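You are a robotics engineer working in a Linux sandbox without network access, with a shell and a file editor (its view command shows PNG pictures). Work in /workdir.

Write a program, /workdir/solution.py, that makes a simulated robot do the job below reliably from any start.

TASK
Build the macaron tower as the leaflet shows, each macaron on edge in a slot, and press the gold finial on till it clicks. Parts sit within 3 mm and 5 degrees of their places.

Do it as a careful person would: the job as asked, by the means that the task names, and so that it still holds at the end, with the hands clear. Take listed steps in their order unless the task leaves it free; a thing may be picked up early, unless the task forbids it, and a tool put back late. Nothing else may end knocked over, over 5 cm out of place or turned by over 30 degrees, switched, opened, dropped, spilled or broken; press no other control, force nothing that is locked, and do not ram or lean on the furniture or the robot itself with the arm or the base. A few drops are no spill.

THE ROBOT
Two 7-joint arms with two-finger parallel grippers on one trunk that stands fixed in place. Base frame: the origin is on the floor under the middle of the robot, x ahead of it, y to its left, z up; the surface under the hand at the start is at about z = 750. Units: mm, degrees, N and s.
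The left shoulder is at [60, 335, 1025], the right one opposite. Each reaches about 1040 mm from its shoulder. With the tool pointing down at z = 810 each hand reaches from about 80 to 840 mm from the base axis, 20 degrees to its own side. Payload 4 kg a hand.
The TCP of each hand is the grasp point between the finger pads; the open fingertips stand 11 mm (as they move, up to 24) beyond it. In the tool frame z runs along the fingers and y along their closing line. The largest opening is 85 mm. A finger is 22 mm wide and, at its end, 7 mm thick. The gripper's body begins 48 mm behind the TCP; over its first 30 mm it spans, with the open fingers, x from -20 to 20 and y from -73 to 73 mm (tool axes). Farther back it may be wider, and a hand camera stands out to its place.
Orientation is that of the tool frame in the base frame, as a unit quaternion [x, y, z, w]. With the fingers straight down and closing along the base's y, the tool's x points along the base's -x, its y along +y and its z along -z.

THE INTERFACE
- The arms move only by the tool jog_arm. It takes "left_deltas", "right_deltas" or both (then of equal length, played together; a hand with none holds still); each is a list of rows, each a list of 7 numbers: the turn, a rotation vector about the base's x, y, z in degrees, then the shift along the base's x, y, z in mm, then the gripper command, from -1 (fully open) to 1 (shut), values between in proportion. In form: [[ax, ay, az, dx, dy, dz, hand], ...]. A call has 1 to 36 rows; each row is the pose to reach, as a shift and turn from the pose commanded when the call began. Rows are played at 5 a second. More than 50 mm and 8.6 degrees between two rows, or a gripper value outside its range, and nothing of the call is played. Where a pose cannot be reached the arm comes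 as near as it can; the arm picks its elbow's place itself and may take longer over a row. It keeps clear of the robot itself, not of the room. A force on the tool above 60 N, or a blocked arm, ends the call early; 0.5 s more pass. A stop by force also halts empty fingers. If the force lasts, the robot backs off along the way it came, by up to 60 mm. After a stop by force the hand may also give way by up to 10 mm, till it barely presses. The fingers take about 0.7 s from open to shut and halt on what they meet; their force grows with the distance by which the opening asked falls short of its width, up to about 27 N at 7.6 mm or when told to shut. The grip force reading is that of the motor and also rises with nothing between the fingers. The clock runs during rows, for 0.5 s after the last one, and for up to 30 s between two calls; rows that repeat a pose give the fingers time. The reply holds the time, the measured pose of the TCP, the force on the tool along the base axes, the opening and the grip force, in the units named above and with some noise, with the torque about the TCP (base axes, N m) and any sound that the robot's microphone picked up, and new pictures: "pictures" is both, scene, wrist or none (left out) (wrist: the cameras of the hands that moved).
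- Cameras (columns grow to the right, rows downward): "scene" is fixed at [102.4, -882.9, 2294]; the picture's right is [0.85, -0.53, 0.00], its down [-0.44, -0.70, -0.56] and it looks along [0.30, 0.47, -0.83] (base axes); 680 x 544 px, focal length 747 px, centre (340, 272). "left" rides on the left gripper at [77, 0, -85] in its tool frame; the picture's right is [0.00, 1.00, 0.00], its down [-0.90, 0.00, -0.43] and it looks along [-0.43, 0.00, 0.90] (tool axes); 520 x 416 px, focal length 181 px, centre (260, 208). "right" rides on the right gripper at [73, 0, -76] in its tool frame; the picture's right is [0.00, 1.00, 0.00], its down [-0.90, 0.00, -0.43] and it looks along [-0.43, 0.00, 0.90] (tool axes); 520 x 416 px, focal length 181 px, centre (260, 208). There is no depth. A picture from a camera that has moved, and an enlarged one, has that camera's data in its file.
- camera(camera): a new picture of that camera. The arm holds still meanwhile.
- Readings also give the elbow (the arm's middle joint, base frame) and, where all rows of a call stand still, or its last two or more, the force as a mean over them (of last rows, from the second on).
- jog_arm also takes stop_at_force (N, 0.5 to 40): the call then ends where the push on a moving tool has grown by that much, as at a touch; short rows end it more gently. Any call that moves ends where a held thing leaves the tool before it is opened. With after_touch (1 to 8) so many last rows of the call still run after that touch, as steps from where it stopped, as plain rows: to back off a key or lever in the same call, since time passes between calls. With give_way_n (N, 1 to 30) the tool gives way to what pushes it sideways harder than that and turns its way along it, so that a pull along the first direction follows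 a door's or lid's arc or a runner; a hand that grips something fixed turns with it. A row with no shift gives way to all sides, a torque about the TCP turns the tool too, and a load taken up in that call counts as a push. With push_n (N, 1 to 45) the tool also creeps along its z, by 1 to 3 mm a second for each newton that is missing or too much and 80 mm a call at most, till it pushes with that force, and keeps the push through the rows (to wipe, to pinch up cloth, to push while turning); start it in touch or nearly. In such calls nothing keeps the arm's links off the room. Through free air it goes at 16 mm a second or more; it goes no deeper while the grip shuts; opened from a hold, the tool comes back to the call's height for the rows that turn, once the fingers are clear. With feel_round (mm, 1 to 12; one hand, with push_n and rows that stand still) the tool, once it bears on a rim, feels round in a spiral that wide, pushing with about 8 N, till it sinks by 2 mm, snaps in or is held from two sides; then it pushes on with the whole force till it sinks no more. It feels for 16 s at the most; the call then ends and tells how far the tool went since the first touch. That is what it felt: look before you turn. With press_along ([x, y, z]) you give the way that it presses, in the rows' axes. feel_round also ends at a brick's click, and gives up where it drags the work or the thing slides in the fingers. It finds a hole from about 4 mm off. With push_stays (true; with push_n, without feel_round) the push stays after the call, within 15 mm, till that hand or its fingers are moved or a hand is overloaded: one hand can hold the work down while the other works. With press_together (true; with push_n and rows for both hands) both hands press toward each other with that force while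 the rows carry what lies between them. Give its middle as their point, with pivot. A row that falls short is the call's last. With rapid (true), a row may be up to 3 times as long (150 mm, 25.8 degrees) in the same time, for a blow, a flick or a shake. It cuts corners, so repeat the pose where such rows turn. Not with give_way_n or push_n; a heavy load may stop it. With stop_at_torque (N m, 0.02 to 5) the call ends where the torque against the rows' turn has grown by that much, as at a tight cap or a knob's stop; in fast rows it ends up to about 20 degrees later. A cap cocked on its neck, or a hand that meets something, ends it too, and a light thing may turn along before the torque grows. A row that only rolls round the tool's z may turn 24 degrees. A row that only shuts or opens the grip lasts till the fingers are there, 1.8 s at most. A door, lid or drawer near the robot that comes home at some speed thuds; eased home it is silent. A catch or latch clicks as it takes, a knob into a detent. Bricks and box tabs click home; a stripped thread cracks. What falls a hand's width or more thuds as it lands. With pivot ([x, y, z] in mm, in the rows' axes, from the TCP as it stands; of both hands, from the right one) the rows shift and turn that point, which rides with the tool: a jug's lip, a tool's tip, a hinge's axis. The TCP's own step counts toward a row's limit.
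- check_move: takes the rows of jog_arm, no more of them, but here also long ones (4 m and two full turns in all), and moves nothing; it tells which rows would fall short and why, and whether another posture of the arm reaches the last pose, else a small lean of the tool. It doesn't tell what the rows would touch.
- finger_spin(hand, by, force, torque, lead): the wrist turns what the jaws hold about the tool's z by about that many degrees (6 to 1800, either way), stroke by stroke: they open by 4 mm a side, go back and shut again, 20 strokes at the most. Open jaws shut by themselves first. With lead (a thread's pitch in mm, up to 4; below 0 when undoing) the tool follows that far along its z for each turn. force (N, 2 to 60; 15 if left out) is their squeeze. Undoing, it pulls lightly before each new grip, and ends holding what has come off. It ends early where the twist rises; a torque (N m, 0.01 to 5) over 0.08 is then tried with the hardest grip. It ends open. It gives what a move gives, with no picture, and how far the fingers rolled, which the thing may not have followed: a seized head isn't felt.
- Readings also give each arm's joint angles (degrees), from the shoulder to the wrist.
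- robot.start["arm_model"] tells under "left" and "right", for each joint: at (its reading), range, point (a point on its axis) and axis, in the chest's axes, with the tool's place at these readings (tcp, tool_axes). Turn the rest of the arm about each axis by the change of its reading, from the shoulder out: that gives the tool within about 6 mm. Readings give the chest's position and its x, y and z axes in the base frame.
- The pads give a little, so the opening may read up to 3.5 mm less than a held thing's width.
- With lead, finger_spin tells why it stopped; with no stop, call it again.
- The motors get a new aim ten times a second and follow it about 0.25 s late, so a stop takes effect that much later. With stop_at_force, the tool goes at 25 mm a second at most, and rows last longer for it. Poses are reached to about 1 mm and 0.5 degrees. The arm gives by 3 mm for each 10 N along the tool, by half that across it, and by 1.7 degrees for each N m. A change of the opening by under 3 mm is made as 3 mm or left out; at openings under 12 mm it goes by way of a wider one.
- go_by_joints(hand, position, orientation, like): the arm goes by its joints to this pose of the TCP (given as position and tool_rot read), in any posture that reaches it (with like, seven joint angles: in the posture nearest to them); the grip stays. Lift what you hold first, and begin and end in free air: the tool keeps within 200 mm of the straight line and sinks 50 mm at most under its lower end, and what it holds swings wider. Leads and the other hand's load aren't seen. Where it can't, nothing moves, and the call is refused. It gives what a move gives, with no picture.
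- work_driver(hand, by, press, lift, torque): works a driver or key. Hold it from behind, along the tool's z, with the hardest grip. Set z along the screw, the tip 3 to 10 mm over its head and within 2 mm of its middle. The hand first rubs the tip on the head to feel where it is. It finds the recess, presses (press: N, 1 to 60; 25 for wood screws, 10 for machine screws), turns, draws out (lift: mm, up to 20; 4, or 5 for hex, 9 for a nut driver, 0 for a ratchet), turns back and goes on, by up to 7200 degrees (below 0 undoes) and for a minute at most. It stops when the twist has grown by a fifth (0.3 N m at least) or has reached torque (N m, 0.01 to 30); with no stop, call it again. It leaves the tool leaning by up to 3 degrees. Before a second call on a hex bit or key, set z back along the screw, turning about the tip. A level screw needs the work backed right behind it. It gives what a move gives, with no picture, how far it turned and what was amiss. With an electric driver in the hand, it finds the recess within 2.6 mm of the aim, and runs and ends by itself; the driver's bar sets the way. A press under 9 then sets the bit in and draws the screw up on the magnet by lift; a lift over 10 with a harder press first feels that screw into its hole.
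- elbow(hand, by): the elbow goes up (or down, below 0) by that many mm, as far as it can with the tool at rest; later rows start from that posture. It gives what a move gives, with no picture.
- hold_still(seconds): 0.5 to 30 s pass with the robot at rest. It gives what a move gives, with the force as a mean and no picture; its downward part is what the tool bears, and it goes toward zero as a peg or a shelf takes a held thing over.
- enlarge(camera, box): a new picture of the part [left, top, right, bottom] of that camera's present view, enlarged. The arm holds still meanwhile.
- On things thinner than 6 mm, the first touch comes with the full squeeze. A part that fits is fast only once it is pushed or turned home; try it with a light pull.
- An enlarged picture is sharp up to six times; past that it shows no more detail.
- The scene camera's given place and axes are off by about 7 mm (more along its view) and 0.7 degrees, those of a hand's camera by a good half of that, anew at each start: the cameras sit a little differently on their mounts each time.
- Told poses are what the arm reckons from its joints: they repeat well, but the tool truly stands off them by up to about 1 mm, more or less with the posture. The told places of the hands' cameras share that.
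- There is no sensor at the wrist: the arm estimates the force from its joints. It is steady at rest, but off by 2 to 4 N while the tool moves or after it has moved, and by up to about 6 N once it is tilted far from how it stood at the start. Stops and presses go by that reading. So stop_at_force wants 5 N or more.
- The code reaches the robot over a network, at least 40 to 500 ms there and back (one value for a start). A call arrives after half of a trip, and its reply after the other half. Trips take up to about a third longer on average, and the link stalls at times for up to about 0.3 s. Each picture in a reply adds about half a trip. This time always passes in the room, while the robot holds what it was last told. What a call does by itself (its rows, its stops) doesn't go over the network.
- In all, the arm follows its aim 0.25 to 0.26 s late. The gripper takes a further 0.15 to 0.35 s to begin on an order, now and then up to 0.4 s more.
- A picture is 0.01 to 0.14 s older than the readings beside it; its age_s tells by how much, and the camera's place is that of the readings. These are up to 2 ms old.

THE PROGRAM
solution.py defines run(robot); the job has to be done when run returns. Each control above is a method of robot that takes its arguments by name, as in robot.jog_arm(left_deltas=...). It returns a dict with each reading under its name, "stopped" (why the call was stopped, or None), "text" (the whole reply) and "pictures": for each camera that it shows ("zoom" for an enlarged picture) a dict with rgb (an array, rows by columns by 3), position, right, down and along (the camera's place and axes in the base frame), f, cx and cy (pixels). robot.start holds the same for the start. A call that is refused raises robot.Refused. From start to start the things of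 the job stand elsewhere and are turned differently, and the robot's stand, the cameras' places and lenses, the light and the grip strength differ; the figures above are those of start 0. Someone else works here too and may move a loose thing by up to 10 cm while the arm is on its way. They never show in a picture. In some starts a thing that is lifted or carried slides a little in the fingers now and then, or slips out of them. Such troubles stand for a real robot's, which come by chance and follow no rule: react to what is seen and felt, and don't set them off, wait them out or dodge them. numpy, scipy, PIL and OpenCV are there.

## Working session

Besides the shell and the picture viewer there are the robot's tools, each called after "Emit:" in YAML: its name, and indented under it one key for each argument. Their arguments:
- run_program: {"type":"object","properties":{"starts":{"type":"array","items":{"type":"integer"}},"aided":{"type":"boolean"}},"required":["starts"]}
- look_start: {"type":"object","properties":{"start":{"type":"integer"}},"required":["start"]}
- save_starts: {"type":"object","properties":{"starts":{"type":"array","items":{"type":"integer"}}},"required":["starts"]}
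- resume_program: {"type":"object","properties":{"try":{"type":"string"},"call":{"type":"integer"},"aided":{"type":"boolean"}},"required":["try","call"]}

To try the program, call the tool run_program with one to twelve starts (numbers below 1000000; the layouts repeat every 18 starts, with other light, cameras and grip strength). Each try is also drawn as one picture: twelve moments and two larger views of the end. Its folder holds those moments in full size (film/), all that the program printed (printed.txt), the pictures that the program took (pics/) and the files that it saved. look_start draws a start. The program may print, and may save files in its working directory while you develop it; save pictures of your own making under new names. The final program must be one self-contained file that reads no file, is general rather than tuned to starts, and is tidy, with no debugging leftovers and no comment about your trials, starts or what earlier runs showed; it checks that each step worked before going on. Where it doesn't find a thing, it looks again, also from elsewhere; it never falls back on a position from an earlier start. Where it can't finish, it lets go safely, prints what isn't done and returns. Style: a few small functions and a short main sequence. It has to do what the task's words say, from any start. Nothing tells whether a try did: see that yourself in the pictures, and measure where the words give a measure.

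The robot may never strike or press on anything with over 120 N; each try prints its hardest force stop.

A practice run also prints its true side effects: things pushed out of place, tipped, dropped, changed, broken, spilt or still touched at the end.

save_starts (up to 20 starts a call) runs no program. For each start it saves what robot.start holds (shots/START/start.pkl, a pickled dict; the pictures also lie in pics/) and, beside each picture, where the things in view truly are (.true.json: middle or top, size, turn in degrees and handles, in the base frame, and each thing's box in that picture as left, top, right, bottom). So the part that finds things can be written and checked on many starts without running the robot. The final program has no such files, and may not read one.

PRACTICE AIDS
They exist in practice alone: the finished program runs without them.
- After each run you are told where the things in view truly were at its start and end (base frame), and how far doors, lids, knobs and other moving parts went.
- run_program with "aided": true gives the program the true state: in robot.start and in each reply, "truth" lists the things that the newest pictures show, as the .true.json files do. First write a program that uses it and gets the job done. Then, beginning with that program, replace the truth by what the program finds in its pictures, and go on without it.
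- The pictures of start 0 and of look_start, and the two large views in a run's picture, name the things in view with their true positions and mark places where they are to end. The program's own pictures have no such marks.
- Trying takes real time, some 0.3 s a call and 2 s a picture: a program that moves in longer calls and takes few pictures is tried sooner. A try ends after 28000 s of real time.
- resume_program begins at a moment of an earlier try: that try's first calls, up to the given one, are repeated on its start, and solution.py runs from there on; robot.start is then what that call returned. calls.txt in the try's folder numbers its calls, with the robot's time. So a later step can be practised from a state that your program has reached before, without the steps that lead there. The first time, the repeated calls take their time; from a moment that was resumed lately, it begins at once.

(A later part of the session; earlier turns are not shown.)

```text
3.3 -38.1 871.6] [145.2   0.4   0.1] t 29.6 F [-1.0, -2.0, 0.5] gap 85.2 0.1 q [ 42  55  21  52 -18  75  10] None 
left -> [584.9 -50.  871.6] at [584.6 -50.2 872. ] [234.7  -0.2  20.2] t 33.1 F [0.8, -1.2, -1.1] gap 85.2 0.1 q [ 57  46  38  83 -41  43 -60] None 
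left -> [591.8 -54.5 874.2] at [590.9 -54.1 873.1] [125.7  -9.1  10.3] t 37.9 F [1.1, -2.2, 0.4] gap 85.2 0.0 q [ 33  77  16   2 -23 113  21] None 
left -> [599.1 -58.7 876.4] at [590.5 -53.9 872.6] [124.3  -9.1  10.4] t 38.9 F [0.5, -0.5, 2.0] gap 85.2 0.0 q [ 33  78  16   1 -22 114  22] None 
left -> [ 400  450 1050] at [ 400.   450.8 1051.2] [149.7  -0.    0.4] t 44.8 F [0.0, -0.5, 0.4] gap 85.2 0.1 q [10  8 35 98 -5 76 56] None 
right -> [ 480 -480 1000] at [ 480.4 -479.6  999.3] [-90.    0.2  -0.1] t 46.4 F [0.5, 0.9, 1.3] gap 85.2 0.1 q [-53  30 -52  88  24  74  88] None 
right -> [ 480 -200 1000] at [ 480.1 -200.1 1000.8] [-90.2   0.    0. ] t 49.3 F [0.3, 0.4, 0.9] gap 85.2 0.1 q [-16  29 -52  89  23  74  52] None 
right -> [ 720 -200 1000] at [ 646.4 -200.4 1000.2] [-89.9  -0.1 -13.6] t 52.2 F [0.4, -0.5, -0.4] gap 85.2 0.1 q [  6  63 -39  17  31 117  71] None 
right -> [ 720 -480 1000] at [ 651.7 -223.7 1000.2] [-89.8   0.1 -14. ] t 54.3 F [0.8, -0.5, 0.5] gap 85.2 0.0 q [  8  62  -3  15   0 118  80] None 
right -> [ 532.  -106.1  888.7] at [ 531.  -106.2  888.4] [-154.2   39.8    0. ] t 58.5 F [2.5, 2.4, 0.6] gap 85.2 0.1 q [  2  29 -30 127 -45 -18  50] None 
right -> [586.2 -79.8 871. ] at [586.8 -79.6 870.9] [-154.    15.    -0.1] t 62.0 F [1.2, 0.1, 1.3] gap 85.2 0.1 q [ 46  40  35  91 -35  43  28] None 
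right -> [595.9 -90.7 871.6] at [595.5 -90.7 871.3] [-64.2   0.1  20.1] t 66.2 F [2.2, 1.5, 0.8] gap 85.2 0.2 q [ 29  35   9  96 -13  30 103] None 
right -> [589.6 -78.1 871.4] at [590.1 -77.8 871.9] [-154.1   -0.2    0.2] t 70.3 F [1.1, 0.9, -1.3] gap 85.2 0.0 q [ 44  50  38  70 -30  70  20] None 
right -> [583.7 -65.5 871.6] at [583.5 -65.4 871.8] [-244.1   -0.   -20.2] t 73.7 F [1.7, 1.9, -0.1] gap 85.2 0.1 q [ 59  44  54  97 -57  44 -46] None 
right -> [591.3 -62.3 874.1] at [591.2 -62.3 874.1] [-124.2   -9.8  -10.3] t 78.8 F [0.5, -0.3, 0.0] gap 85.2 0.1 q [ 34  60  28  44 -25  94  42] None 
right -> [599.1 -59.1 876.4] at [599.3 -59.1 876.3] [ -4.1 -20.1   0.1] t 82.9 F [0.8, 0.6, 0.1] gap 85.2 0.1 q [ 39  39  11  88   7  37 139] None 
right -> [ 400 -450 1050] at [ 399.9 -450.6 1049.5] [-150.2    0.4   -0. ] t 88.8 F [0.4, 0.9, 0.1] gap 85.2 0.0 q [27 10 56 99 -9 75 60] None

start 4: the program crashed; ended at 62 s after 36 calls; force stops 0; side effects: none; picture: runs/007_start4/film.png
truly, at the start (base frame, mm): tower base middle [574.0, -3.0, 773.0], turned -100.0 degrees; tower column middle [739.0, 282.0, 776.0], turned -176.0 degrees; large tier middle [815.0, 93.0, 768.0], turned -79.0 degrees; tower column middle [676.0, -419.0, 776.0], turned 96.0 degrees; small tier middle [798.0, -327.0, 768.0], turned -75.0 degrees; purple macaron middle [594.0, 298.0, 780.0], turned -7.0 degrees; purple macaron middle [566.0, -221.0, 780.0], turned -2.0 degrees; purple macaron middle [653.0, 174.0, 780.0], turned -7.0 degrees; purple macaron middle [642.0, -165.0, 780.0], turned -2.0 degrees; purple macaron middle [580.0, 183.0, 780.0], turned -7.0 degrees; teal macaron middle [640.0, -223.0, 780.0], turned -2.0 degrees; teal macaron middle [587.0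, 241.0, 780.0], turned -7.0 degrees; teal macaron middle [668.0, 289.0, 780.0], turned -7.0 degrees; teal macaron middle [564.0, -278.0, 780.0], turned -2.0 degrees; white macaron middle [568.0, -163.0, 780.0], turned -2.0 degrees; white macaron middle [660.0, 231.0, 780.0], turned -7.0 degrees
truly, at the end (base frame, mm): tower base middle [574.0, -3.0, 773.0], turned -100.0 degrees; tower column middle [739.0, 282.0, 776.0], turned -176.0 degrees; large tier middle [815.0, 93.0, 768.0], turned -79.0 degrees; tower column middle [676.0, -419.0, 776.0], turned 96.0 degrees; small tier middle [798.0, -327.0, 768.0], turned -75.0 degrees; purple macaron middle [594.0, 298.0, 780.0], turned -7.0 degrees; purple macaron middle [566.0, -221.0, 780.0], turned -2.0 degrees; purple macaron middle [653.0, 174.0, 780.0], turned -7.0 degrees; purple macaron middle [642.0, -165.0, 780.0], turned -2.0 degrees; purple macaron middle [580.0, 183.0, 780.0], turned -7.0 degrees; teal macaron middle [640.0, -223.0, 780.0], turned -2.0 degrees; teal macaron middle [587.0, 241.0, 780.0], turned -7.0 degrees; teal macaron middle [668.0, 289.0, 780.0], turned -7.0 degrees; teal macaron middle [564.0, -278.0, 780.0], turned -2.0 degrees; white macaron middle [568.0, -163.0, 780.0], turned -2.0 degrees; white macaron middle [660.0, 231.0, 780.0], turned -7.0 degrees
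8.5  21.3 871.3] [146.7  15.2   0.1] t 23.1 F [0.9, 0.6, -0.1] gap 85.3 0.1 q [ 57  40  40  95 -39  43  32] None 
left -> [549.   30.2 871.6] at [548.3  29.8 872.2] [ 56.8  -0.  -20.3] t 27.5 F [0.6, 0.4, -0.1] gap 85.3 0.1 q [ 40  34  13  99 -17  28 107] None 
left -> [540.9  18.3 871.9] at [541.8  18.8 871.2] [146.8   0.    0.1] t 31.7 F [1.4, -0.4, 1.4] gap 85.3 0.0 q [ 54  49  42  74 -32  69  23] None 
left -> [533.6   6.8 871.6] at [533.4   6.2 871.9] [236.6   0.   20.1] t 35.1 F [0.6, 0.7, 0.7] gap 85.3 0.1 q [ 70  45  58 100 -60  46 -42] None 
left -> [540.7   2.4 874.1] at [540.8   2.  873.9] [116.7  -9.9   9.8] t 40.1 F [0.6, -0.3, 2.0] gap 85.3 0.1 q [ 44  58  32  50 -28  92  45] None 
left -> [548.   -1.5 876.4] at [547.2  -1.3 876.6] [ -3.6 -20.2   0.3] t 44.3 F [1.0, -0.2, 0.0] gap 85.3 0.1 q [ 49  37  14  91   6  36 140] None 
left -> [ 400  450 1050] at [ 400.1  450.4 1049.7] [149.9   0.3   0.2] t 50.3 F [1.8, -0.6, -0.6] gap 85.3 0.0 q [ 31  11  61  99 -10  76  63] None 
right -> [ 480 -480 1000] at [ 480.5 -480.3  999.8] [-89.8   0.    0. ] t 51.9 F [-0.3, 0.0, 0.0] gap 85.3 0.0 q [-46  26 -40  88  17  72  94] None 
right -> [ 480 -200 1000] at [ 480.2 -199.2 1000. ] [-90.3  -0.   -0.3] t 55.0 F [-0.2, -1.3, 0.1] gap 85.3 0.1 q [-10  26 -41  89  17  72  56] None 
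right -> [ 720 -200 1000] at [ 648.5 -200.8  999.2] [-90.    0.2 -13.8] t 59.4 F [-0.8, -0.3, -0.6] gap 85.3 0.0 q [ 10  61  -3  15   0 117  78] None 
right -> [ 720 -480 1000] at [ 652.5 -224.1  998.9] [-90.    0.2 -13.8] t 60.9 F [0.2, -0.3, 0.1] gap 85.3 0.1 q [  8  61  -3  16   0 117  80] None 
Traceback (most recent call last):
  File "solution.py", line 87, in run
    A.move(B-O@(np.array([77,0,-85])+np.array([-0.3,0,0.95])*dist),O)
    ~~~~~~^^^^^^^^^^^^^^^^^^^^^^^^^^^^^^^^^^^^^^^^^^^^^^^^^^^^^^^^^^^
  File "solution.py", line 31, in move
    s.r=s.robot.jog_arm(**{s.side+'_deltas':[[float(x) for x in r] for r in rows]},**kw)
        ~~~~~~~~~~~~~~~^^^^^^^^^^^^^^^^^^^^^^^^^^^^^^^^^^^^^^^^^^^^^^^^^^^^^^^^^^^^^^^^^
Refused: row 1 steps farther than a row can; nothing moved

start 7: the program ran to its end; ended at 60 s after 51 calls; force stops 0; side effects: none; picture: runs/007_start7/film.png
truly, at the start (base frame, mm): tower base middle [612.0, -49.0, 773.0], turned -89.0 degrees; tower column middle [528.0, 335.0, 776.0], turned -113.0 degrees; large tier middle [801.0, 275.0, 768.0], turned -24.0 degrees; tower column middle [698.0, -550.0, 776.0], turned 13.0 degrees; small tier middle [828.0, -391.0, 768.0], turned -135.0 degrees; purple macaron middle [532.0, 230.0, 780.0], turned -10.0 degrees; purple macaron middle [452.0, -297.0, 780.0], turned 34.0 degrees; purple macaron middle [584.0, 103.0, 780.0], turned -10.0 degrees; purple macaron middle [480.0, -208.0, 780.0], turned 34.0 degrees; purple macaron middle [512.0, 116.0, 780.0], turned -10.0 degrees; teal macaron middle [513.0, -256.0, 780.0], turned 34.0 degrees; teal macaron middle [522.0, 173.0, 780.0], turned -10.0 degrees; teal macaron middle [605.0, 217.0, 780.0], turned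 -10.0 degrees; teal macaron middle [484.0, -345.0, 780.0], turned 34.0 degrees; white macaron middle [419.0, -249.0, 780.0], turned 34.0 degrees; white macaron middle [595.0, 160.0, 780.0], turned -10.0 degrees
truly, at the end (base frame, mm): tower base middle [612.0, -49.0, 773.0], turned -89.0 degrees; tower column middle [528.0, 335.0, 776.0], turned -113.0 degrees; large tier middle [801.0, 275.0, 768.0], turned -24.0 degrees; tower column middle [698.0, -550.0, 776.0], turned 13.0 degrees; small tier middle [828.0, -391.0, 768.0], turned -135.0 degrees; purple macaron middle [532.0, 230.0, 780.0], turned -10.0 degrees; purple macaron middle [452.0, -297.0, 780.0], turned 34.0 degrees; purple macaron middle [584.0, 103.0, 780.0], turned -10.0 degrees; purple macaron middle [480.0, -208.0, 780.0], turned 34.0 degrees; purple macaron middle [512.0, 116.0, 780.0], turned -10.0 degrees; teal macaron middle [513.0, -256.0, 780.0], turned 34.0 degrees; teal macaron middle [522.0, 173.0, 780.0], turned -10.0 degrees; teal macaron middle [605.0, 217.0, 780.0], turned -10.0 degrees; teal macaron middle [484.0, -345.0, 780.0], turned 34.0 degrees; white macaron middle [419.0, -249.0, 780.0], turned 34.0 degrees; white macaron middle [595.0, 160.0, 780.0], turned -10.0 degrees
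2.4] gap 85.3 0.0 q [ 48  43  25  81 -25  45  18] None 
left -> [587.8 -15.1 871.6] at [587.5 -15.  872. ] [ 55.1  -0.3 -19.9] t 22.9 F [0.1, 1.0, -2.3] gap 85.3 0.0 q [33 40  1 86 -2 34 94] None 
left -> [579.7 -26.6 871.8] at [580.8 -26.5 871.7] [145.1  -0.1   0.1] t 26.6 F [1.1, 2.6, -1.4] gap 85.3 0.2 q [ 44  54  25  57 -21  74  12] None 
left -> [571.9 -38.1 871.6] at [571.4 -37.8 872.7] [235.1  -0.2  19.9] t 29.9 F [0.5, 1.2, -2.0] gap 85.3 0.1 q [ 60  45  43  87 -46  44 -56] None 
left -> [578.7 -42.3 874.5] at [578.1 -43.  873.1] [115.1  -9.7  10.3] t 34.3 F [0.1, 1.1, -2.4] gap 85.3 0.1 q [ 36  70  17  19 -20 106  34] None 
left -> [586.1 -46.8 876.4] at [585.5 -47.  877. ] [ -4.9 -20.2  -0.2] t 38.5 F [-1.2, 0.6, -3.5] gap 85.3 0.0 q [ 45  43   8  78   9  42 138] None 
left -> [ 400  450 1050] at [ 400.5  451.1 1050.4] [150.2   0.1  -0. ] t 43.9 F [1.5, 0.4, -1.7] gap 85.3 0.0 q [25 10 53 98 -8 76 60] None 
right -> [ 480 -480 1000] at [ 407.6 -449.5 1044.6] [-84.7  -0.1  -0.1] t 44.8 F [0.1, -0.1, 0.7] gap 85.3 0.0 q [  28   62  127   98  -53  117 -176] None 
right -> [ 480 -200 1000] at [ 407.2 -447.  1043. ] [-84.6  -0.2  -0. ] t 46.0 F [0.3, -0.8, 0.3] gap 85.3 0.0 q [  28   63  127   99  -53  117 -176] None 
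right -> [ 720 -200 1000] at [ 407.9 -446.1 1043.1] [-84.6  -0.2  -0. ] t 47.1 F [0.4, -1.1, 0.3] gap 85.3 0.1 q [  29   63  127   99  -53  117 -176] None 
right -> [ 720 -480 1000] at [ 409.2 -447.2 1041.7] [-84.7  -0.2  -0. ] t 48.3 F [0.6, -0.4, 0.5] gap 85.3 0.0 q [  28   63  127   99  -53  117 -176] None 
right -> [520.2 -96.6 888.7] at [ 409.2 -446.1 1041.4] [-84.7  -0.2  -0. ] t 49.4 F [0.2, -0.5, -0.3] gap 85.3 0.0 q [  28   63  127   99  -53  118 -176] None 
right -> [573.7 -68.9 871. ] at [ 408.4 -445.4 1040.3] [-84.6  -0.2  -0. ] t 50.9 F [-0.1, -0.2, -0.3] gap 85.3 0.0 q [  28   63  127   99  -53  117 -176] None 
right -> [583.7 -79.4 871.6] at [ 415.2 -429.1 1031.1] [-83.4  -0.1   1.5] t 52.3 F [0.3, 1.2, 0.8] gap 85.3 0.0 q [  31   64  128  102  -55  117 -176] None 
right -> [570.8 -54.6 871.6] at [ 414.  -428.9 1030.4] [-83.4  -0.1   1.6] t 53.7 F [1.2, 1.3, 0.8] gap 85.3 0.1 q [  31   64  128  102  -55  117 -176] None 
right -> [586.  -47.8 876.4] at [585.9 -47.1 876.5] [ -3.  -20.2   0.1] t 57.7 F [-1.7, 0.6, 0.1] gap 85.3 0.1 q [  72   84  110   91  -89   91 -163] None 
right -> [ 400 -450 1050] at [563.1 -97.6 897.6] [-20.6 -17.9   0.1] t 59.9 F [0.9, 1.2, 0.4] gap 85.3 0.2 q [  68   88  122   93  -88  104 -175] None

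start 8: the program ran to its end; ended at 71 s after 53 calls; force stops 0; side effects: none; picture: runs/007_start8/film.png
truly, at the start (base frame, mm): tower base middle [701.0, 37.0, 773.0], turned 82.0 degrees; tower column middle [410.0, 263.0, 776.0], turned -82.0 degrees; large tier middle [586.0, 476.0, 768.0], turned 12.0 degrees; tower column middle [592.0, -204.0, 776.0], turned -41.0 degrees; small tier middle [884.0, -275.0, 768.0], turned 98.0 degrees; purple macaron middle [536.0, 310.0, 780.0], turned 13.0 degrees; purple macaron middle [453.0, -69.0, 780.0], turned 9.0 degrees; purple macaron middle [635.0, 214.0, 780.0], turned 13.0 degrees; purple macaron middle [517.0, 0.0, 780.0], turned 9.0 degrees; purple macaron middle [563.0, 197.0, 780.0], turned 13.0 degrees; teal macaron middle [526.0, -58.0, 780.0], turned 9.0 degrees; teal macaron middle [550.0, 254.0, 780.0], turned 13.0 degrees; teal macaron middle [608.0, 327.0, 780.0], turned 13.0 degrees; teal macaron middle [462.0, -127.0, 780.0], turned 9.0 degrees; white macaron middle [444.0, -12.0, 780.0], turned 9.0 degrees; white macaron middle [622.0, 271.0, 780.0], turned 13.0 degrees
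truly, at the end (base frame, mm): tower base middle [701.0, 37.0, 773.0], turned 82.0 degrees; tower column middle [410.0, 263.0, 776.0], turned -82.0 degrees; large tier middle [586.0, 476.0, 768.0], turned 12.0 degrees; tower column middle [592.0, -204.0, 776.0], turned -41.0 degrees; small tier middle [884.0, -275.0, 768.0], turned 98.0 degrees; purple macaron middle [536.0, 310.0, 780.0], turned 13.0 degrees; purple macaron middle [453.0, -69.0, 780.0], turned 9.0 degrees; purple macaron middle [635.0, 214.0, 780.0], turned 13.0 degrees; purple macaron middle [517.0, 0.0, 780.0], turned 9.0 degrees; purple macaron middle [563.0, 197.0, 780.0], turned 13.0 degrees; teal macaron middle [526.0, -58.0, 780.0], turned 9.0 degrees; teal macaron middle [550.0, 254.0, 780.0], turned 13.0 degrees; teal macaron middle [608.0, 327.0, 780.0], turned 13.0 degrees; teal macaron middle [462.0, -127.0, 780.0], turned 9.0 degrees; white macaron middle [444.0, -12.0, 780.0], turned 9.0 degrees; white macaron middle [622.0, 271.0, 780.0], turned 13.0 degrees
70.6] [155.2  -0.   -0.1] t 24.8 F [1.1, -2.2, -1.4] gap 85.2 0.0 q [ 30  58  16  44 -14  79   6] None 
left -> [659.6  40.8 871.6] at [659.3  39.9 872.7] [244.9   0.2  20.5] t 28.0 F [3.4, -0.5, 0.9] gap 85.2 0.0 q [ 44  46  33  79 -36  43 -66] None 
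left -> [667.2  37.3 874.5] at [664.9  38.1 873.9] [150.1  -7.6  12.1] t 31.9 F [0.2, -0.7, -1.0] gap 85.2 0.1 q [ 21  77  14   2 -25 110   7] None 
left -> [675.1  34.7 876.4] at [663.7  38.4 873.9] [148.   -7.5  12.1] t 33.0 F [1.2, -1.7, -1.7] gap 85.2 0.0 q [ 21  77  14   2 -24 110   9] None 
left -> [ 400  450 1050] at [ 399.7  450.7 1049.2] [150.3   0.2  -0.1] t 37.6 F [0.3, -1.0, -0.2] gap 85.2 0.1 q [ 3  8 27 98 -4 75 54] None 
right -> [ 480 -480 1000] at [ 481.  -480.3 1000.3] [-89.9   0.   -0.2] t 39.0 F [0.9, -1.0, -0.3] gap 85.2 0.0 q [-46  26 -39  88  17  72  94] None 
right -> [ 480 -200 1000] at [ 479.7 -199.8  999.6] [-89.9  -0.1  -0.2] t 41.6 F [-0.2, -1.2, -0.3] gap 85.2 0.1 q [-11  26 -42  89  18  72  56] None 
right -> [ 720 -200 1000] at [ 649.9 -200.   999.5] [-90.    0.  -13.8] t 44.9 F [1.0, -0.7, -0.8] gap 85.2 0.0 q [ 10  62  -5  13   1 118  77] None 
right -> [ 720 -480 1000] at [ 653.9 -223.6  999.4] [-90.    0.1 -13.7] t 46.0 F [0.9, -1.4, 0.1] gap 85.2 0.0 q [  8  62  -5  14   2 118  80] None 
right -> [611.6 -14.9 888.7] at [611.5 -15.2 888.1] [-149.8   40.2   -0. ] t 49.2 F [-0.4, -0.2, -0.9] gap 85.2 0.1 q [ 27  35  -4 107 -34  -2  35] None 
right -> [663.7  15.3 871. ] at [664.2  15.2 870.8] [-150.    14.9    0.1] t 51.3 F [-0.8, -1.3, -1.1] gap 85.2 0.1 q [ 37  51  16  62 -16  54   9] None 
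right -> [674.2   5.2 871.6] at [673.5   5.8 871.6] [-59.8  -0.1  20. ] t 54.9 F [0.5, -2.1, -1.6] gap 85.2 0.2 q [25 48 -6 69  6 43 88] None 
right -> [666.8  17.6 871.6] at [667.2  16.6 870.7] [-150.3    0.2    0.1] t 58.3 F [1.5, -0.5, -0.1] gap 85.2 0.0 q [ 32  66  13  28 -12  87   3] None 
right -> [660.1  29.5 871.6] at [660.3  29.9 873. ] [-239.4    0.1  -20.2] t 61.5 F [0.5, -1.3, -1.4] gap 85.2 0.1 q [ 45  50  28  70 -30  46 -71] None 
right -> [667.6  33.4 874.7] at [663.5  31.8 873.2] [-164.9   -6.2  -13.7] t 64.8 F [0.9, -1.4, -0.9] gap 85.2 0.0 q [ 25  77   7   2 -22 104 -12] None 
right -> [675.   36.9 876.4] at [662.1  31.6 872.3] [-163.4   -6.   -13.8] t 66.1 F [0.4, -1.7, 0.0] gap 85.2 0.1 q [ 25  78   7   2 -22 104 -10] None 
right -> [ 400 -450 1050] at [ 400.2 -450.4 1051. ] [-150.    -0.1   -0. ] t 70.9 F [-0.4, 0.0, -0.4] gap 85.2 0.1 q [-6  8 16 98 -2 75 52] None

start 9: the program crashed; ended at 15 s after 10 calls; force stops 0; side effects: none; picture: runs/007_start9/film.png
truly, at the start (base frame, mm): tower base middle [595.0, -15.0, 773.0], turned 88.0 degrees; tower column middle [687.0, 387.0, 776.0], turned -25.0 degrees; large tier middle [865.0, 342.0, 768.0], turned -82.0 degrees; tower column middle [489.0, -381.0, 776.0], turned 93.0 degrees; small tier middle [769.0, -319.0, 768.0], turned 5.0 degrees; purple macaron middle [572.0, 286.0, 780.0], turned 4.0 degrees; purple macaron middle [527.0, -257.0, 780.0], turned -5.0 degrees; purple macaron middle [653.0, 175.0, 780.0], turned 4.0 degrees; purple macaron middle [606.0, -207.0, 780.0], turned -5.0 degrees; purple macaron middle [579.0, 170.0, 780.0], turned 4.0 degrees; teal macaron middle [601.0, -264.0, 780.0], turned -5.0 degrees; teal macaron middle [576.0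, 228.0, 780.0], turned 4.0 degrees; teal macaron middle [646.0, 291.0, 780.0], turned 4.0 degrees; teal macaron middle [522.0, -315.0, 780.0], turned -5.0 degrees; white macaron middle [533.0, -200.0, 780.0], turned -5.0 degrees; white macaron middle [649.0, 233.0, 780.0], turned 4.0 degrees
truly, at the end (base frame, mm): tower base middle [595.0, -15.0, 773.0], turned 88.0 degrees; tower column middle [687.0, 387.0, 776.0], turned -25.0 degrees; large tier middle [865.0, 342.0, 768.0], turned -82.0 degrees; tower column middle [489.0, -381.0, 776.0], turned 93.0 degrees; small tier middle [769.0, -319.0, 768.0], turned 5.0 degrees; purple macaron middle [572.0, 286.0, 780.0], turned 4.0 degrees; purple macaron middle [527.0, -257.0, 780.0], turned -5.0 degrees; purple macaron middle [653.0, 175.0, 780.0], turned 4.0 degrees; purple macaron middle [606.0, -207.0, 780.0], turned -5.0 degrees; purple macaron middle [579.0, 170.0, 780.0], turned 4.0 degrees; teal macaron middle [601.0, -264.0, 780.0], turned -5.0 degrees; teal macaron middle [576.0, 228.0, 780.0], turned 4.0 degrees; teal macaron middle [646.0, 291.0, 780.0], turned 4.0 degrees; teal macaron middle [522.0, -315.0, 780.0], turned -5.0 degrees; white macaron middle [533.0, -200.0, 780.0], turned -5.0 degrees; white macaron middle [649.0, 233.0, 780.0], turned 4.0 degrees
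right -> [ 400 -450 1050] at [ 406.4 -444.4 1046.4] [-84.2   0.1   0.2] t 3.1 F [0.9, 1.1, 0.7] gap 85.2 0.0 q [  29   62  127   99  -53  118 -175] None 
left -> [ 480  480 1000] at [479.7 480.2 999.5] [90.2  0.2 -0.1] t 6.5 F [0.6, -1.0, -0.7] gap 85.2 0.0 q [-25  21  -7  89   2  70 107] None 
left -> [ 480  200 1000] at [ 480.2  199.2 1000.6] [90.1 -0.4  0.2] t 9.6 F [-0.3, 0.0, 0.1] gap 85.2 0.0 q [  7  21 -15  89   6  70  67] None 
left -> [ 720  200 1000] at [649.6 200.7 999.3] [90.2 -0.  13.8] t 12.6 F [-1.2, 0.5, 0.5] gap 85.2 0.0 q [ 10  62  -4  14   1 118  77] None 
left -> [ 720  480 1000] at [653.2 224.3 998.7] [89.7  0.3 14.1] t 14.1 F [-0.8, -0.2, 1.2] gap 85.2 0.0 q [  8  62  -4  14   1 118  80] None 
Traceback (most recent call last):
  File "solution.py", line 87, in run
    A.move(B-O@(np.array([77,0,-85])+np.array([-0.3,0,0.95])*dist),O)
    ~~~~~~^^^^^^^^^^^^^^^^^^^^^^^^^^^^^^^^^^^^^^^^^^^^^^^^^^^^^^^^^^^
  File "solution.py", line 31, in move
    s.r=s.robot.jog_arm(**{s.side+'_deltas':[[float(x) for x in r] for r in rows]},**kw)
        ~~~~~~~~~~~~~~~^^^^^^^^^^^^^^^^^^^^^^^^^^^^^^^^^^^^^^^^^^^^^^^^^^^^^^^^^^^^^^^^^
Refused: row 1 steps farther than a row can; nothing moved

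start 13: the program ran to its end; ended at 76 s after 55 calls; force stops 0; side effects: none; picture: runs/007_start13/film.png
truly, at the start (base frame, mm): tower base middle [723.0, 44.0, 773.0], turned -94.0 degrees; tower column middle [742.0, 446.0, 776.0], turned -145.0 degrees; large tier middle [769.0, 264.0, 768.0], turned -73.0 degrees; tower column middle [456.0, -285.0, 776.0], turned -122.0 degrees; small tier middle [800.0, -151.0, 768.0], turned 173.0 degrees; purple macaron middle [498.0, 237.0, 780.0], turned -5.0 degrees; purple macaron middle [604.0, -193.0, 780.0], turned 3.0 degrees; purple macaron middle [562.0, 115.0, 780.0], turned -5.0 degrees; purple macaron middle [675.0, -132.0, 780.0], turned 3.0 degrees; purple macaron middle [489.0, 121.0, 780.0], turned -5.0 degrees; teal macaron middle [678.0, -190.0, 780.0], turned 3.0 degrees; teal macaron middle [494.0, 179.0, 780.0], turned -5.0 degrees; teal macaron middle [572.0, 230.0, 780.0], turned -5.0 degrees; teal macaron middle [607.0, -251.0, 780.0], turned 3.0 degrees; white macaron middle [601.0, -136.0, 780.0], turned 3.0 degrees; white macaron middle [567.0, 173.0, 780.0], turned -5.0 degrees
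truly, at the end (base frame, mm): tower base middle [723.0, 44.0, 773.0], turned -94.0 degrees; tower column middle [742.0, 446.0, 776.0], turned -145.0 degrees; large tier middle [769.0, 264.0, 768.0], turned -73.0 degrees; tower column middle [456.0, -285.0, 776.0], turned -122.0 degrees; small tier middle [800.0, -151.0, 768.0], turned 173.0 degrees; purple macaron middle [498.0, 237.0, 780.0], turned -5.0 degrees; purple macaron middle [604.0, -193.0, 780.0], turned 3.0 degrees; purple macaron middle [562.0, 115.0, 780.0], turned -5.0 degrees; purple macaron middle [675.0, -132.0, 780.0], turned 3.0 degrees; purple macaron middle [489.0, 121.0, 780.0], turned -5.0 degrees; teal macaron middle [678.0, -190.0, 780.0], turned 3.0 degrees; teal macaron middle [494.0, 179.0, 780.0], turned -5.0 degrees; teal macaron middle [572.0, 230.0, 780.0], turned -5.0 degrees; teal macaron middle [607.0, -251.0, 780.0], turned 3.0 degrees; white macaron middle [601.0, -136.0, 780.0], turned 3.0 degrees; white macaron middle [567.0, 173.0, 780.0], turned -5.0 degrees
161.4  -6.7  12.9] t 32.4 F [-0.2, -1.6, 1.3] gap 85.0 0.0 q [ 19  77  11   2 -24 107  -2] None 
left -> [697.2  41.1 876.4] at [684.7  46.4 872.5] [160.1  -6.6  13. ] t 33.5 F [-0.2, -1.4, 2.1] gap 85.0 0.1 q [ 19  77  11   3 -24 107  -1] None 
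left -> [ 400  450 1050] at [ 399.6  450.1 1050.5] [150.    0.    0.1] t 38.1 F [-0.5, -1.8, 1.2] gap 85.0 0.0 q [-2  8 20 98 -3 75 53] None 
right -> [ 480 -480 1000] at [ 480.7 -479.7  999.4] [-90.    0.   -0.2] t 39.5 F [-0.4, -0.2, 0.0] gap 85.0 0.1 q [-33  22 -19  88   8  70 103] None 
right -> [ 480 -200 1000] at [ 479.3 -199.5 1000.3] [-90.    0.1   0.1] t 42.1 F [0.0, -0.2, -0.6] gap 85.0 0.0 q [  0  22 -25  90  10  70  64] None 
right -> [ 720 -200 1000] at [ 649.6 -200.7  998.2] [-90.1   0.2 -13.9] t 44.9 F [2.0, -1.1, -0.7] gap 85.0 0.0 q [ 10  62  -4  14   0 117  77] None 
right -> [ 720 -480 1000] at [ 653.4 -223.8  998. ] [-90.    0.3 -13.8] t 46.0 F [1.5, 0.5, -1.1] gap 85.0 0.1 q [  8  62  -4  15   1 117  80] None 
right -> [633.3  -7.3 888.7] at [633.3  -7.8 889. ] [-150.3   39.5   -0. ] t 49.2 F [1.6, -0.6, -0.2] gap 85.0 0.1 q [ 30  37   1 102 -31   2  31] None 
right -> [685.5  22.6 871. ] at [685.9  22.2 870.3] [-150.3   15.4   -0.2] t 51.4 F [0.5, -0.8, -0.4] gap 85.0 0.1 q [ 34  54  12  56 -13  56   8] None 
right -> [695.9  12.4 871.6] at [695.4  13.  871.6] [-60.1  -0.1  20.1] t 55.0 F [0.5, -0.7, 1.0] gap 85.0 0.0 q [25 52 -8 62  8 46 87] None 
right -> [688.7  24.9 871.6] at [686.9  24.  870.7] [-150.     0.2    0.1] t 59.7 F [1.8, -0.8, -0.8] gap 85.0 0.0 q [ 30  77  17   2 -17 101   1] None 
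right -> [682.1  36.7 871.6] at [684.5  37.  873.3] [-240.3   -0.8  -20.2] t 63.6 F [0.9, -0.8, -0.1] gap 85.0 0.1 q [ 55  63  64  63 -65  65 -58] None 
right -> [690.7  40.6 874.8] at [686.4  38.7 873.1] [-176.5   -5.2  -14.8] t 66.9 F [0.7, 1.0, 0.5] gap 85.0 0.1 q [ 25  77  52   2 -67 101 -22] None 
right -> [691.7  41.4 874.7] at [684.9  38.7 873.4] [-175.6   -5.2  -14.9] t 68.0 F [0.9, 0.4, 0.4] gap 85.0 0.1 q [ 25  77  52   2 -67 101 -21] None 
right -> [690.9  41.4 874.9] at [683.1  37.6 872.7] [-173.8   -5.   -14.7] t 69.2 F [-0.1, -0.4, 0.6] gap 85.0 0.1 q [ 25  77  52   2 -67 102 -20] None 
right -> [697.   44.1 876.4] at [682.4  36.9 871.9] [-172.8   -5.   -14.6] t 70.6 F [0.1, -0.4, 0.3] gap 85.0 0.0 q [ 25  77  52   2 -67 102 -19] None 
right -> [ 400 -450 1050] at [ 399.2 -449.5 1050.6] [-149.9   -0.1   -0.3] t 75.8 F [1.6, -0.2, 0.3] gap 85.0 0.0 q [ 41  17  78  99 -17  78  71] None

start 14: the program ran to its end; ended at 77 s after 55 calls; force stops 0; side effects: none; picture: runs/007_start14/film.png
truly, at the start (base frame, mm): tower base middle [689.0, 98.0, 773.0], turned -92.0 degrees; tower column middle [466.0, 397.0, 776.0], turned -176.0 degrees; large tier middle [795.0, 369.0, 768.0], turned -93.0 degrees; tower column middle [809.0, -108.0, 776.0], turned 68.0 degrees; small tier middle [859.0, -227.0, 768.0], turned 166.0 degrees; purple macaron middle [550.0, 361.0, 780.0], turned 0.0 degrees; purple macaron middle [545.0, -119.0, 780.0], turned -33.0 degrees; purple macaron middle [623.0, 244.0, 780.0], turned 0.0 degrees; purple macaron middle [639.0, -111.0, 780.0], turned -33.0 degrees; purple macaron middle [549.0, 245.0, 780.0], turned 0.0 degrees; teal macaron middle [607.0, -159.0, 780.0], turned -33.0 degrees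; teal macaron middle [549.0, 303.0, 780.0], turned 0.0 degrees; teal macaron middle [624.0, 360.0, 780.0], turned 0.0 degrees; teal macaron middle [513.0, -167.0, 780.0], turned -33.0 degrees; white macaron middle [577.0, -70.0, 780.0], turned -33.0 degrees; white macaron middle [623.0, 302.0, 780.0], turned 0.0 degrees
truly, at the end (base frame, mm): tower base middle [689.0, 98.0, 773.0], turned -92.0 degrees; tower column middle [466.0, 397.0, 776.0], turned -176.0 degrees; large tier middle [795.0, 369.0, 768.0], turned -93.0 degrees; tower column middle [809.0, -108.0, 776.0], turned 68.0 degrees; small tier middle [859.0, -227.0, 768.0], turned 166.0 degrees; purple macaron middle [550.0, 361.0, 780.0], turned 0.0 degrees; purple macaron middle [545.0, -119.0, 780.0], turned -33.0 degrees; purple macaron middle [623.0, 244.0, 780.0], turned 0.0 degrees; purple macaron middle [639.0, -111.0, 780.0], turned -33.0 degrees; purple macaron middle [549.0, 245.0, 780.0], turned 0.0 degrees; teal macaron middle [549.0, 303.0, 780.0], turned 0.0 degrees; teal macaron middle [624.0, 360.0, 780.0], turned 0.0 degrees; teal macaron middle [513.0, -167.0, 780.0], turned -33.0 degrees; white macaron middle [577.0, -70.0, 780.0], turned -33.0 degrees; white macaron middle [623.0, 302.0, 780.0], turned 0.0 degrees; white macaron middle [575.0, -208.0, 780.0], turned -33.0 degrees
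.4 874.7] [129.1  -9.9   9.8] t 32.2 F [1.4, 0.5, -2.0] gap 85.1 0.1 q [ 23  70  20  18 -21 106  35] None 
left -> [663.3  93.8 876.4] at [663.7  93.9 876.5] [  9.6 -20.1   0.3] t 36.2 F [-0.3, -0.9, -0.3] gap 85.1 0.0 q [ 33  44  10  78   7  43 140] None 
left -> [ 400  450 1050] at [ 399.1  450.3 1049.5] [149.9   0.1  -0.4] t 40.9 F [1.2, -1.3, -0.6] gap 85.1 0.1 q [23  9 50 99 -7 75 59] None 
right -> [ 480 -480 1000] at [ 480.7 -479.4  999.8] [-90.   -0.1   0.1] t 42.3 F [1.0, 1.1, -0.8] gap 85.1 0.1 q [-35  23 -23  88   9  70 101] None 
right -> [ 480 -200 1000] at [ 479.  -199.4 1000.4] [-90.   -0.2   0.1] t 44.6 F [0.5, 0.7, 0.6] gap 85.1 0.0 q [ -2  23 -28  90  12  70  62] None 
right -> [ 720 -200 1000] at [ 649.5 -200.8  999.3] [-89.8   0.4 -13.9] t 47.4 F [0.5, 1.5, 0.2] gap 85.1 0.0 q [ 10  62  -4  14   0 117  78] None 
right -> [ 720 -480 1000] at [ 653.7 -223.9  998.4] [-89.8   0.5 -13.8] t 48.4 F [1.4, 1.9, -0.1] gap 85.1 0.0 q [  8  62  -4  15   1 117  80] None 
right -> [603.9  39.4 888.7] at [603.7  39.  888.4] [-145.6   39.6   -0.2] t 51.5 F [0.9, -0.8, -1.0] gap 85.1 0.1 q [ 34  37   1 102 -30   2  30] None 
right -> [653.5  73.5 871. ] at [653.6  73.4 870.4] [-145.5   15.2   -0.2] t 53.6 F [0.7, 0.4, 0.5] gap 85.1 0.0 q [ 39  54  12  56 -13  56   7] None 
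right -> [664.7  64.3 871.6] at [664.2  64.4 872.8] [-55.4   0.2  20.4] t 57.1 F [0.1, -0.2, -0.1] gap 85.1 0.0 q [29 51 -8 63  8 46 87] None 
right -> [656.5  75.9 872.2] at [655.   74.6 871.2] [-145.2    0.2    0.3] t 61.5 F [0.5, 0.7, 1.2] gap 85.1 0.0 q [ 34  77  15   2 -15 101   1] None 
right -> [648.8  87.3 871.6] at [650.2  88.4 872.5] [-235.5   -0.5  -20.6] t 65.2 F [-0.4, 1.3, -0.9] gap 85.1 0.1 q [ 59  61  60  64 -61  62 -58] None 
right -> [656.6  92.2 874.4] at [652.9  89.9 873.4] [-171.8   -5.2  -14.8] t 68.1 F [0.5, 1.2, 0.6] gap 85.1 0.0 q [ 30  77  47   2 -63 101 -22] None 
right -> [658.   92.9 874.9] at [651.7  88.7 872.7] [-170.4   -5.1  -15. ] t 69.2 F [0.1, 1.1, 0.5] gap 85.1 0.0 q [ 30  77  47   2 -63 101 -21] None 
right -> [657.4  92.3 874.5] at [650.9  88.3 872.1] [-169.1   -5.1  -14.9] t 70.4 F [0.7, 0.6, -0.1] gap 85.1 0.0 q [ 29  78  47   1 -63 102 -20] None 
right -> [663.1  95.9 876.4] at [649.5  88.2 872.1] [-167.8   -4.9  -15. ] t 71.8 F [0.3, 1.5, 0.7] gap 85.1 0.1 q [ 30  77  48   2 -64 102 -18] None 
right -> [ 400 -450 1050] at [ 399.3 -450.6 1050.2] [-149.9   -0.1    0.2] t 76.8 F [0.8, 2.4, 1.1] gap 85.1 0.1 q [ 39  14  74  99 -14  77  67] None

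start 16: the program crashed; ended at 12 s after 10 calls; force stops 0; side effects: none; picture: runs/007_start16/film.png
truly, at the start (base frame, mm): tower base middle [634.0, 98.0, 773.0], turned -179.0 degrees; tower column middle [549.0, 517.0, 776.0], turned -121.0 degrees; large tier middle [796.0, 486.0, 768.0], turned 113.0 degrees; tower column middle [554.0, -343.0, 776.0], turned -42.0 degrees; small tier middle [787.0, -286.0, 768.0], turned -176.0 degrees; purple macaron middle [504.0, 390.0, 780.0], turned 2.0 degrees; purple macaron middle [577.0, -154.0, 780.0], turned -12.0 degrees; purple macaron middle [583.0, 277.0, 780.0], turned 2.0 degrees; purple macaron middle [661.0, -113.0, 780.0], turned -12.0 degrees; purple macaron middle [509.0, 274.0, 780.0], turned 2.0 degrees; teal macaron middle [649.0, -169.0, 780.0], turned -12.0 degrees; teal macaron middle [507.0, 332.0, 780.0], turned 2.0 degrees; teal macaron middle [578.0, 393.0, 780.0], turned 2.0 degrees; teal macaron middle [565.0, -211.0, 780.0], turned -12.0 degrees; white macaron middle [588.0, -98.0, 780.0], turned -12.0 degrees; white macaron middle [581.0, 335.0, 780.0], turned 2.0 degrees
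truly, at the end (base frame, mm): tower base middle [634.0, 98.0, 773.0], turned -179.0 degrees; tower column middle [549.0, 517.0, 776.0], turned -121.0 degrees; large tier middle [796.0, 486.0, 768.0], turned 113.0 degrees; tower column middle [554.0, -343.0, 776.0], turned -42.0 degrees; small tier middle [787.0, -286.0, 768.0], turned -176.0 degrees; purple macaron middle [504.0, 390.0, 780.0], turned 2.0 degrees; purple macaron middle [577.0, -154.0, 780.0], turned -12.0 degrees; purple macaron middle [583.0, 277.0, 780.0], turned 2.0 degrees; purple macaron middle [661.0, -113.0, 780.0], turned -12.0 degrees; purple macaron middle [509.0, 274.0, 780.0], turned 2.0 degrees; teal macaron middle [649.0, -169.0, 780.0], turned -12.0 degrees; teal macaron middle [507.0, 332.0, 780.0], turned 2.0 degrees; teal macaron middle [578.0, 393.0, 780.0], turned 2.0 degrees; teal macaron middle [565.0, -211.0, 780.0], turned -12.0 degrees; white macaron middle [588.0, -98.0, 780.0], turned -12.0 degrees; white macaron middle [581.0, 335.0, 780.0], turned 2.0 degrees
right -> [ 400 -450 1050] at [ 399.8 -450.5 1050.3] [-89.9   0.3  -0.2] t 3.2 F [0.4, -0.1, 0.2] gap 85.3 0.1 q [-33   9 -15  97   2  75 108] None 
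left -> [ 480  480 1000] at [ 480.2  480.4 1000.1] [90.2 -0.   0.2] t 6.4 F [0.7, -3.5, -0.3] gap 85.3 0.1 q [-28  22 -12  88   5  70 105] None 
left -> [ 480  200 1000] at [479.2 199.4 999.7] [89.7  0.1 -0.2] t 8.9 F [-0.6, -0.5, 0.5] gap 85.3 0.2 q [  3  21 -19  90   7  70  66] None 
left -> [ 720  200 1000] at [647.9 200.2 999.7] [90.  0. 14.] t 11.1 F [-0.1, -1.4, -2.2] gap 85.3 0.2 q [ 10  62  -4  14   0 117  77] None 
left -> [ 720  480 1000] at [652.2 223.5 998.9] [89.9  0.  14.1] t 12.1 F [0.7, -3.2, -1.5] gap 85.3 0.1 q [  9  62  -4  14   1 118  80] None 
Traceback (most recent call last):
  File "solution.py", line 87, in run
    A.move(B-O@(np.array([77,0,-85])+np.array([-0.3,0,0.95])*dist),O)
    ~~~~~~^^^^^^^^^^^^^^^^^^^^^^^^^^^^^^^^^^^^^^^^^^^^^^^^^^^^^^^^^^^
  File "solution.py", line 31, in move
    s.r=s.robot.jog_arm(**{s.side+'_deltas':[[float(x) for x in r] for r in rows]},**kw)
        ~~~~~~~~~~~~~~~^^^^^^^^^^^^^^^^^^^^^^^^^^^^^^^^^^^^^^^^^^^^^^^^^^^^^^^^^^^^^^^^^
Refused: row 1 steps farther than a row can; nothing moved

start 23: the program ran to its end; ended at 87 s after 53 calls; force stops 0; side effects: none; picture: runs/007_start23/film.png
truly, at the start (base frame, mm): tower base middle [649.0, 0.0, 773.0], turned -86.0 degrees; tower column middle [478.0, 115.0, 776.0], turned 92.0 degrees; large tier middle [807.0, 357.0, 768.0], turned 156.0 degrees; tower column middle [727.0, -179.0, 776.0], turned -166.0 degrees; small tier middle [774.0, -359.0, 768.0], turned 1.0 degrees; purple macaron middle [569.0, 290.0, 780.0], turned -10.0 degrees; purple macaron middle [464.0, -243.0, 780.0], turned 18.0 degrees; purple macaron middle [621.0, 163.0, 780.0], turned -10.0 degrees; purple macaron middle [516.0, -165.0, 780.0],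 turned 18.0 degrees; purple macaron middle [548.0, 176.0, 780.0], turned -10.0 degrees; teal macaron middle [534.0, -221.0, 780.0], turned 18.0 degrees; teal macaron middle [558.0, 233.0, 780.0], turned -10.0 degrees; teal macaron middle [642.0, 277.0, 780.0], turned -10.0 degrees; teal macaron middle [481.0, -298.0, 780.0], turned 18.0 degrees; white macaron middle [446.0, -188.0, 780.0], turned 18.0 degrees; white macaron middle [631.0, 220.0, 780.0], turned -10.0 degrees
truly, at the end (base frame, mm): tower base middle [649.0, 0.0, 773.0], turned -86.0 degrees; large tier middle [807.0, 357.0, 768.0], turned 156.0 degrees; tower column middle [727.0, -179.0, 776.0], turned -166.0 degrees; small tier middle [774.0, -359.0, 768.0], turned 1.0 degrees; purple macaron middle [464.0, -243.0, 780.0], turned 18.0 degrees; purple macaron middle [621.0, 163.0, 780.0], turned -10.0 degrees; purple macaron middle [516.0, -165.0, 780.0], turned 18.0 degrees; purple macaron middle [548.0, 176.0, 780.0], turned -10.0 degrees; teal macaron middle [534.0, -221.0, 780.0], turned 18.0 degrees; teal macaron middle [642.0, 277.0, 780.0], turned -10.0 degrees; teal macaron middle [481.0, -298.0, 780.0], turned 18.0 degrees; white macaron middle [446.0, -188.0, 780.0], turned 18.0 degrees; white macaron middle [631.0, 220.0, 780.0], turned -10.0 degrees; white macaron middle [552.0, -276.0, 780.0], turned 18.0 degrees; tower finial middle [626.0, -380.0, 765.0], turned -86.0 degrees; macaron rack middle [499.0, -232.0, 763.0], turned -72.0 degrees
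 18.8 870.5] [150.6   0.2  -0.1] t 26.2 F [0.5, -0.5, 0.9] gap 85.2 0.1 q [ 40  54  26  56 -22  74  12] None 
left -> [608.    7.2 871.6] at [607.5   7.2 872.5] [240.2  -0.3  20.1] t 29.5 F [0.2, 0.3, 0.3] gap 85.2 0.2 q [ 54  46  43  86 -46  44 -56] None 
left -> [615.2   3.5 874.4] at [615.5   3.9 873.4] [120.3  -9.9  10.1] t 34.2 F [0.3, 1.2, 1.1] gap 85.2 0.1 q [ 30  74  19  10 -21 110  33] None 
left -> [623.   -0.2 876.4] at [622.3  -0.4 877.9] [  0.3 -20.1  -0.1] t 40.0 F [-0.3, 0.3, 0.2] gap 85.2 0.0 q [ 20  48 -30  76  45  52 115] None 
left -> [ 400  450 1050] at [ 400.2  450.3 1050. ] [150.2   0.    0. ] t 45.3 F [-1.1, -1.2, 0.2] gap 85.2 0.0 q [-19   8   1  97   0  75  50] None 
right -> [ 480 -480 1000] at [ 480.2 -479.9  999.3] [-90.   0.   0.] t 46.7 F [-1.0, 2.8, -0.1] gap 85.2 0.1 q [-54  31 -55  88  26  75  86] None 
right -> [ 480 -200 1000] at [ 480.1 -199.9 1000.2] [-90.    0.   -0.2] t 49.4 F [-1.0, 1.2, 0.1] gap 85.2 0.0 q [-17  29 -53  89  24  74  51] None 
right -> [ 720 -200 1000] at [ 646.5 -200.5  999.6] [-89.9  -0.1 -13.6] t 52.0 F [-2.2, 0.6, 0.9] gap 85.2 0.1 q [  6  63 -42  17  34 117  71] None 
right -> [ 720 -480 1000] at [ 651.2 -225.4  999.6] [-89.9   0.1 -14.1] t 54.0 F [-1.6, 0.9, 0.6] gap 85.2 0.1 q [  8  61  -4  16   1 117  80] None 
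right -> [559.2 -51.1 888.7] at [559.1 -51.5 887.9] [-150.2   39.9   -0. ] t 57.7 F [-1.1, 0.3, 0.8] gap 85.2 0.0 q [ 17  31 -16 118 -41 -11  45] None 
right -> [611.5 -21.3 871. ] at [612.2 -21.3 871.2] [-150.5   14.8    0.1] t 60.2 F [-0.5, -0.5, -0.1] gap 85.2 0.0 q [ 44  44  27  80 -26  47  19] None 
right -> [621.9 -31.5 871.6] at [621.6 -31.3 872.6] [-60.4   0.4  20.2] t 64.1 F [-0.4, 1.2, 0.6] gap 85.2 0.0 q [29 40  2 85 -5 35 96] None 
right -> [614.8 -19.2 872.1] at [614.5 -18.9 871.3] [-150.6    0.1   -0.3] t 67.7 F [-0.2, 0.6, 1.5] gap 85.2 0.0 q [ 40  54  27  56 -23  74  12] None 
right -> [608.   -7.2 871.6] at [608.7  -7.2 872.4] [-240.3   -0.   -19.6] t 70.9 F [0.3, 0.1, 0.9] gap 85.2 0.0 q [ 55  46  44  85 -47  46 -57] None 
right -> [615.8  -3.5 874.4] at [615.2  -3.6 873.3] [-119.9   -9.8   -9.9] t 75.3 F [-2.9, 1.5, 0.1] gap 85.2 0.0 q [ 30  73  20  12 -22 110  34] None 
right -> [623.    0.2 876.4] at [624.    0.3 877.1] [ -0.6 -19.9  -0.1] t 81.8 F [-1.3, 2.5, 0.8] gap 85.2 0.1 q [ 17  50 -38  75  52  56 112] None 
right -> [ 400 -450 1050] at [ 399.3 -450.6 1049.8] [-150.3   -0.3    0.1] t 87.0 F [-1.3, 1.4, -0.3] gap 85.2 0.2 q [-27   8  -9  97   2  75  48] None

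start 35: the program ran to its end; ended at 50 s after 51 calls; force stops 0; side effects: none; picture: runs/007_start35/film.png
truly, at the start (base frame, mm): tower base middle [620.0, -69.0, 773.0], turned -97.0 degrees; tower column middle [611.0, 333.0, 776.0], turned -94.0 degrees; large tier middle [747.0, 226.0, 768.0], turned -92.0 degrees; tower column middle [515.0, -443.0, 776.0], turned 3.0 degrees; small tier middle [777.0, -396.0, 768.0], turned -124.0 degrees; purple macaron middle [470.0, 195.0, 780.0], turned 28.0 degrees; purple macaron middle [487.0, -299.0, 780.0], turned -1.0 degrees; purple macaron middle [590.0, 127.0, 780.0], turned 28.0 degrees; purple macaron middle [561.0, -242.0, 780.0], turned -1.0 degrees; purple macaron middle [524.0, 93.0, 780.0], turned 28.0 degrees; teal macaron middle [561.0, -300.0, 780.0], turned -1.0 degrees; teal macaron middle [497.0, 144.0, 780.0], turned 28.0 degrees; teal macaron middle [535.0, 230.0, 780.0], turned 28.0 degrees; teal macaron middle [486.0, -357.0, 780.0], turned -1.0 degrees; white macaron middle [487.0, -241.0, 780.0], turned -1.0 degrees; white macaron middle [562.0, 179.0, 780.0], turned 28.0 degrees
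truly, at the end (base frame, mm): tower base middle [620.0, -69.0, 773.0], turned -97.0 degrees; tower column middle [611.0, 333.0, 776.0], turned -94.0 degrees; large tier middle [747.0, 226.0, 768.0], turned -92.0 degrees; tower column middle [515.0, -443.0, 776.0], turned 3.0 degrees; small tier middle [777.0, -396.0, 768.0], turned -124.0 degrees; purple macaron middle [470.0, 195.0, 780.0], turned 28.0 degrees; purple macaron middle [487.0, -299.0, 780.0], turned -1.0 degrees; purple macaron middle [590.0, 127.0, 780.0], turned 28.0 degrees; purple macaron middle [561.0, -242.0, 780.0], turned -1.0 degrees; purple macaron middle [524.0, 93.0, 780.0], turned 28.0 degrees; teal macaron middle [561.0, -300.0, 780.0], turned -1.0 degrees; teal macaron middle [497.0, 144.0, 780.0], turned 28.0 degrees; teal macaron middle [535.0, 230.0, 780.0], turned 28.0 degrees; teal macaron middle [486.0, -357.0, 780.0], turned -1.0 degrees; white macaron middle [487.0, -241.0, 780.0], turned -1.0 degrees; white macaron middle [562.0, 179.0, 780.0], turned 28.0 degrees
gap 85.1 0.0 q [ 46  45  21  77 -22  47  16] None 
left -> [596.4 -34.7 871.6] at [595.9 -34.9 872.5] [ 54.1   0.  -20. ] t 20.6 F [0.2, 0.4, 0.1] gap 85.1 0.2 q [33 42 -2 82  1 36 91] None 
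left -> [588.  -46.2 872. ] at [588.1 -46.8 871.9] [144.1  -0.1  -0.1] t 23.8 F [1.4, 0.0, -1.9] gap 85.1 0.0 q [ 43  56  21  51 -18  76   9] None 
left -> [580.  -57.4 871.6] at [580.  -57.4 871.9] [234.4   0.2  19.9] t 26.9 F [1.6, -0.8, -2.4] gap 85.1 0.1 q [ 58  46  38  83 -41  44 -62] None 
left -> [587.1 -61.9 874.1] at [585.9 -60.7 873.2] [124.4  -9.   10.6] t 30.8 F [0.5, -0.2, -1.5] gap 85.1 0.0 q [ 34  77  15   2 -22 113  21] None 
left -> [594.1 -66.4 876.4] at [585.  -60.1 873.5] [123.   -8.9  10.6] t 31.6 F [1.4, -0.6, -0.4] gap 85.1 0.1 q [ 34  77  15   2 -22 113  23] None 
left -> [ 400  450 1050] at [ 400.1  450.8 1050.2] [150.   -0.1   0.1] t 36.4 F [0.7, -1.3, -0.5] gap 85.1 0.0 q [ 8  8 33 98 -5 75 55] None 
right -> [ 480 -480 1000] at [ 406.2 -449.4 1046.2] [-84.7  -0.1   0.2] t 37.2 F [0.3, 1.4, 0.7] gap 85.1 0.1 q [  28   62  127   99  -53  117 -176] None 
right -> [ 480 -200 1000] at [ 407.  -446.5 1044.7] [-84.7  -0.2   0.3] t 38.1 F [0.3, 1.5, -0.1] gap 85.1 0.1 q [  29   62  127   99  -53  117 -176] None 
right -> [ 720 -200 1000] at [ 407.5 -445.8 1044.7] [-84.7  -0.2   0.3] t 38.9 F [0.2, 1.3, -0.2] gap 85.1 0.1 q [  29   62  127   99  -53  117 -176] None 
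right -> [ 720 -480 1000] at [ 408.3 -446.8 1043.5] [-84.7  -0.2   0.3] t 39.8 F [0.6, 1.5, -0.2] gap 85.1 0.1 q [  28   63  127   99  -53  117 -176] None 
right -> [ 526.6 -113.3  888.7] at [ 408.2 -445.  1042.4] [-84.7  -0.2   0.3] t 40.7 F [0.5, 0.7, 0.2] gap 85.1 0.1 q [  29   63  127   99  -53  117 -176] None 
right -> [581.  -87.5 871. ] at [ 408.3 -445.2 1041.6] [-84.7  -0.2   0.3] t 41.7 F [0.1, 0.9, 0.5] gap 85.1 0.1 q [  29   63  127   99  -53  117 -176] None 
right -> [590.6 -98.4 871.6] at [ 414.6 -429.9 1032.8] [-83.2  -0.2   1.3] t 42.7 F [-0.7, 0.0, 0.4] gap 85.1 0.1 q [  31   65  128  101  -55  118 -175] None 
right -> [578.6 -73.2 871.6] at [ 414.3 -430.  1032.8] [-83.4  -0.2   1.3] t 43.7 F [-0.7, -0.1, 0.5] gap 85.1 0.1 q [  31   64  128  101  -55  118 -175] None 
right -> [594.1 -66.9 876.4] at [594.9 -67.2 876.3] [ -4.6 -20.2   0.1] t 47.6 F [-0.5, 1.0, 0.5] gap 85.1 0.0 q [  70   84  110   92  -89   91 -162] None 
right -> [ 400 -450 1050] at [ 569.4 -116.6  898.5] [-23.1 -17.6   0.2] t 49.8 F [0.3, 1.1, 1.1] gap 85.1 0.0 q [  66   88  122   93  -88  104 -175] None
```

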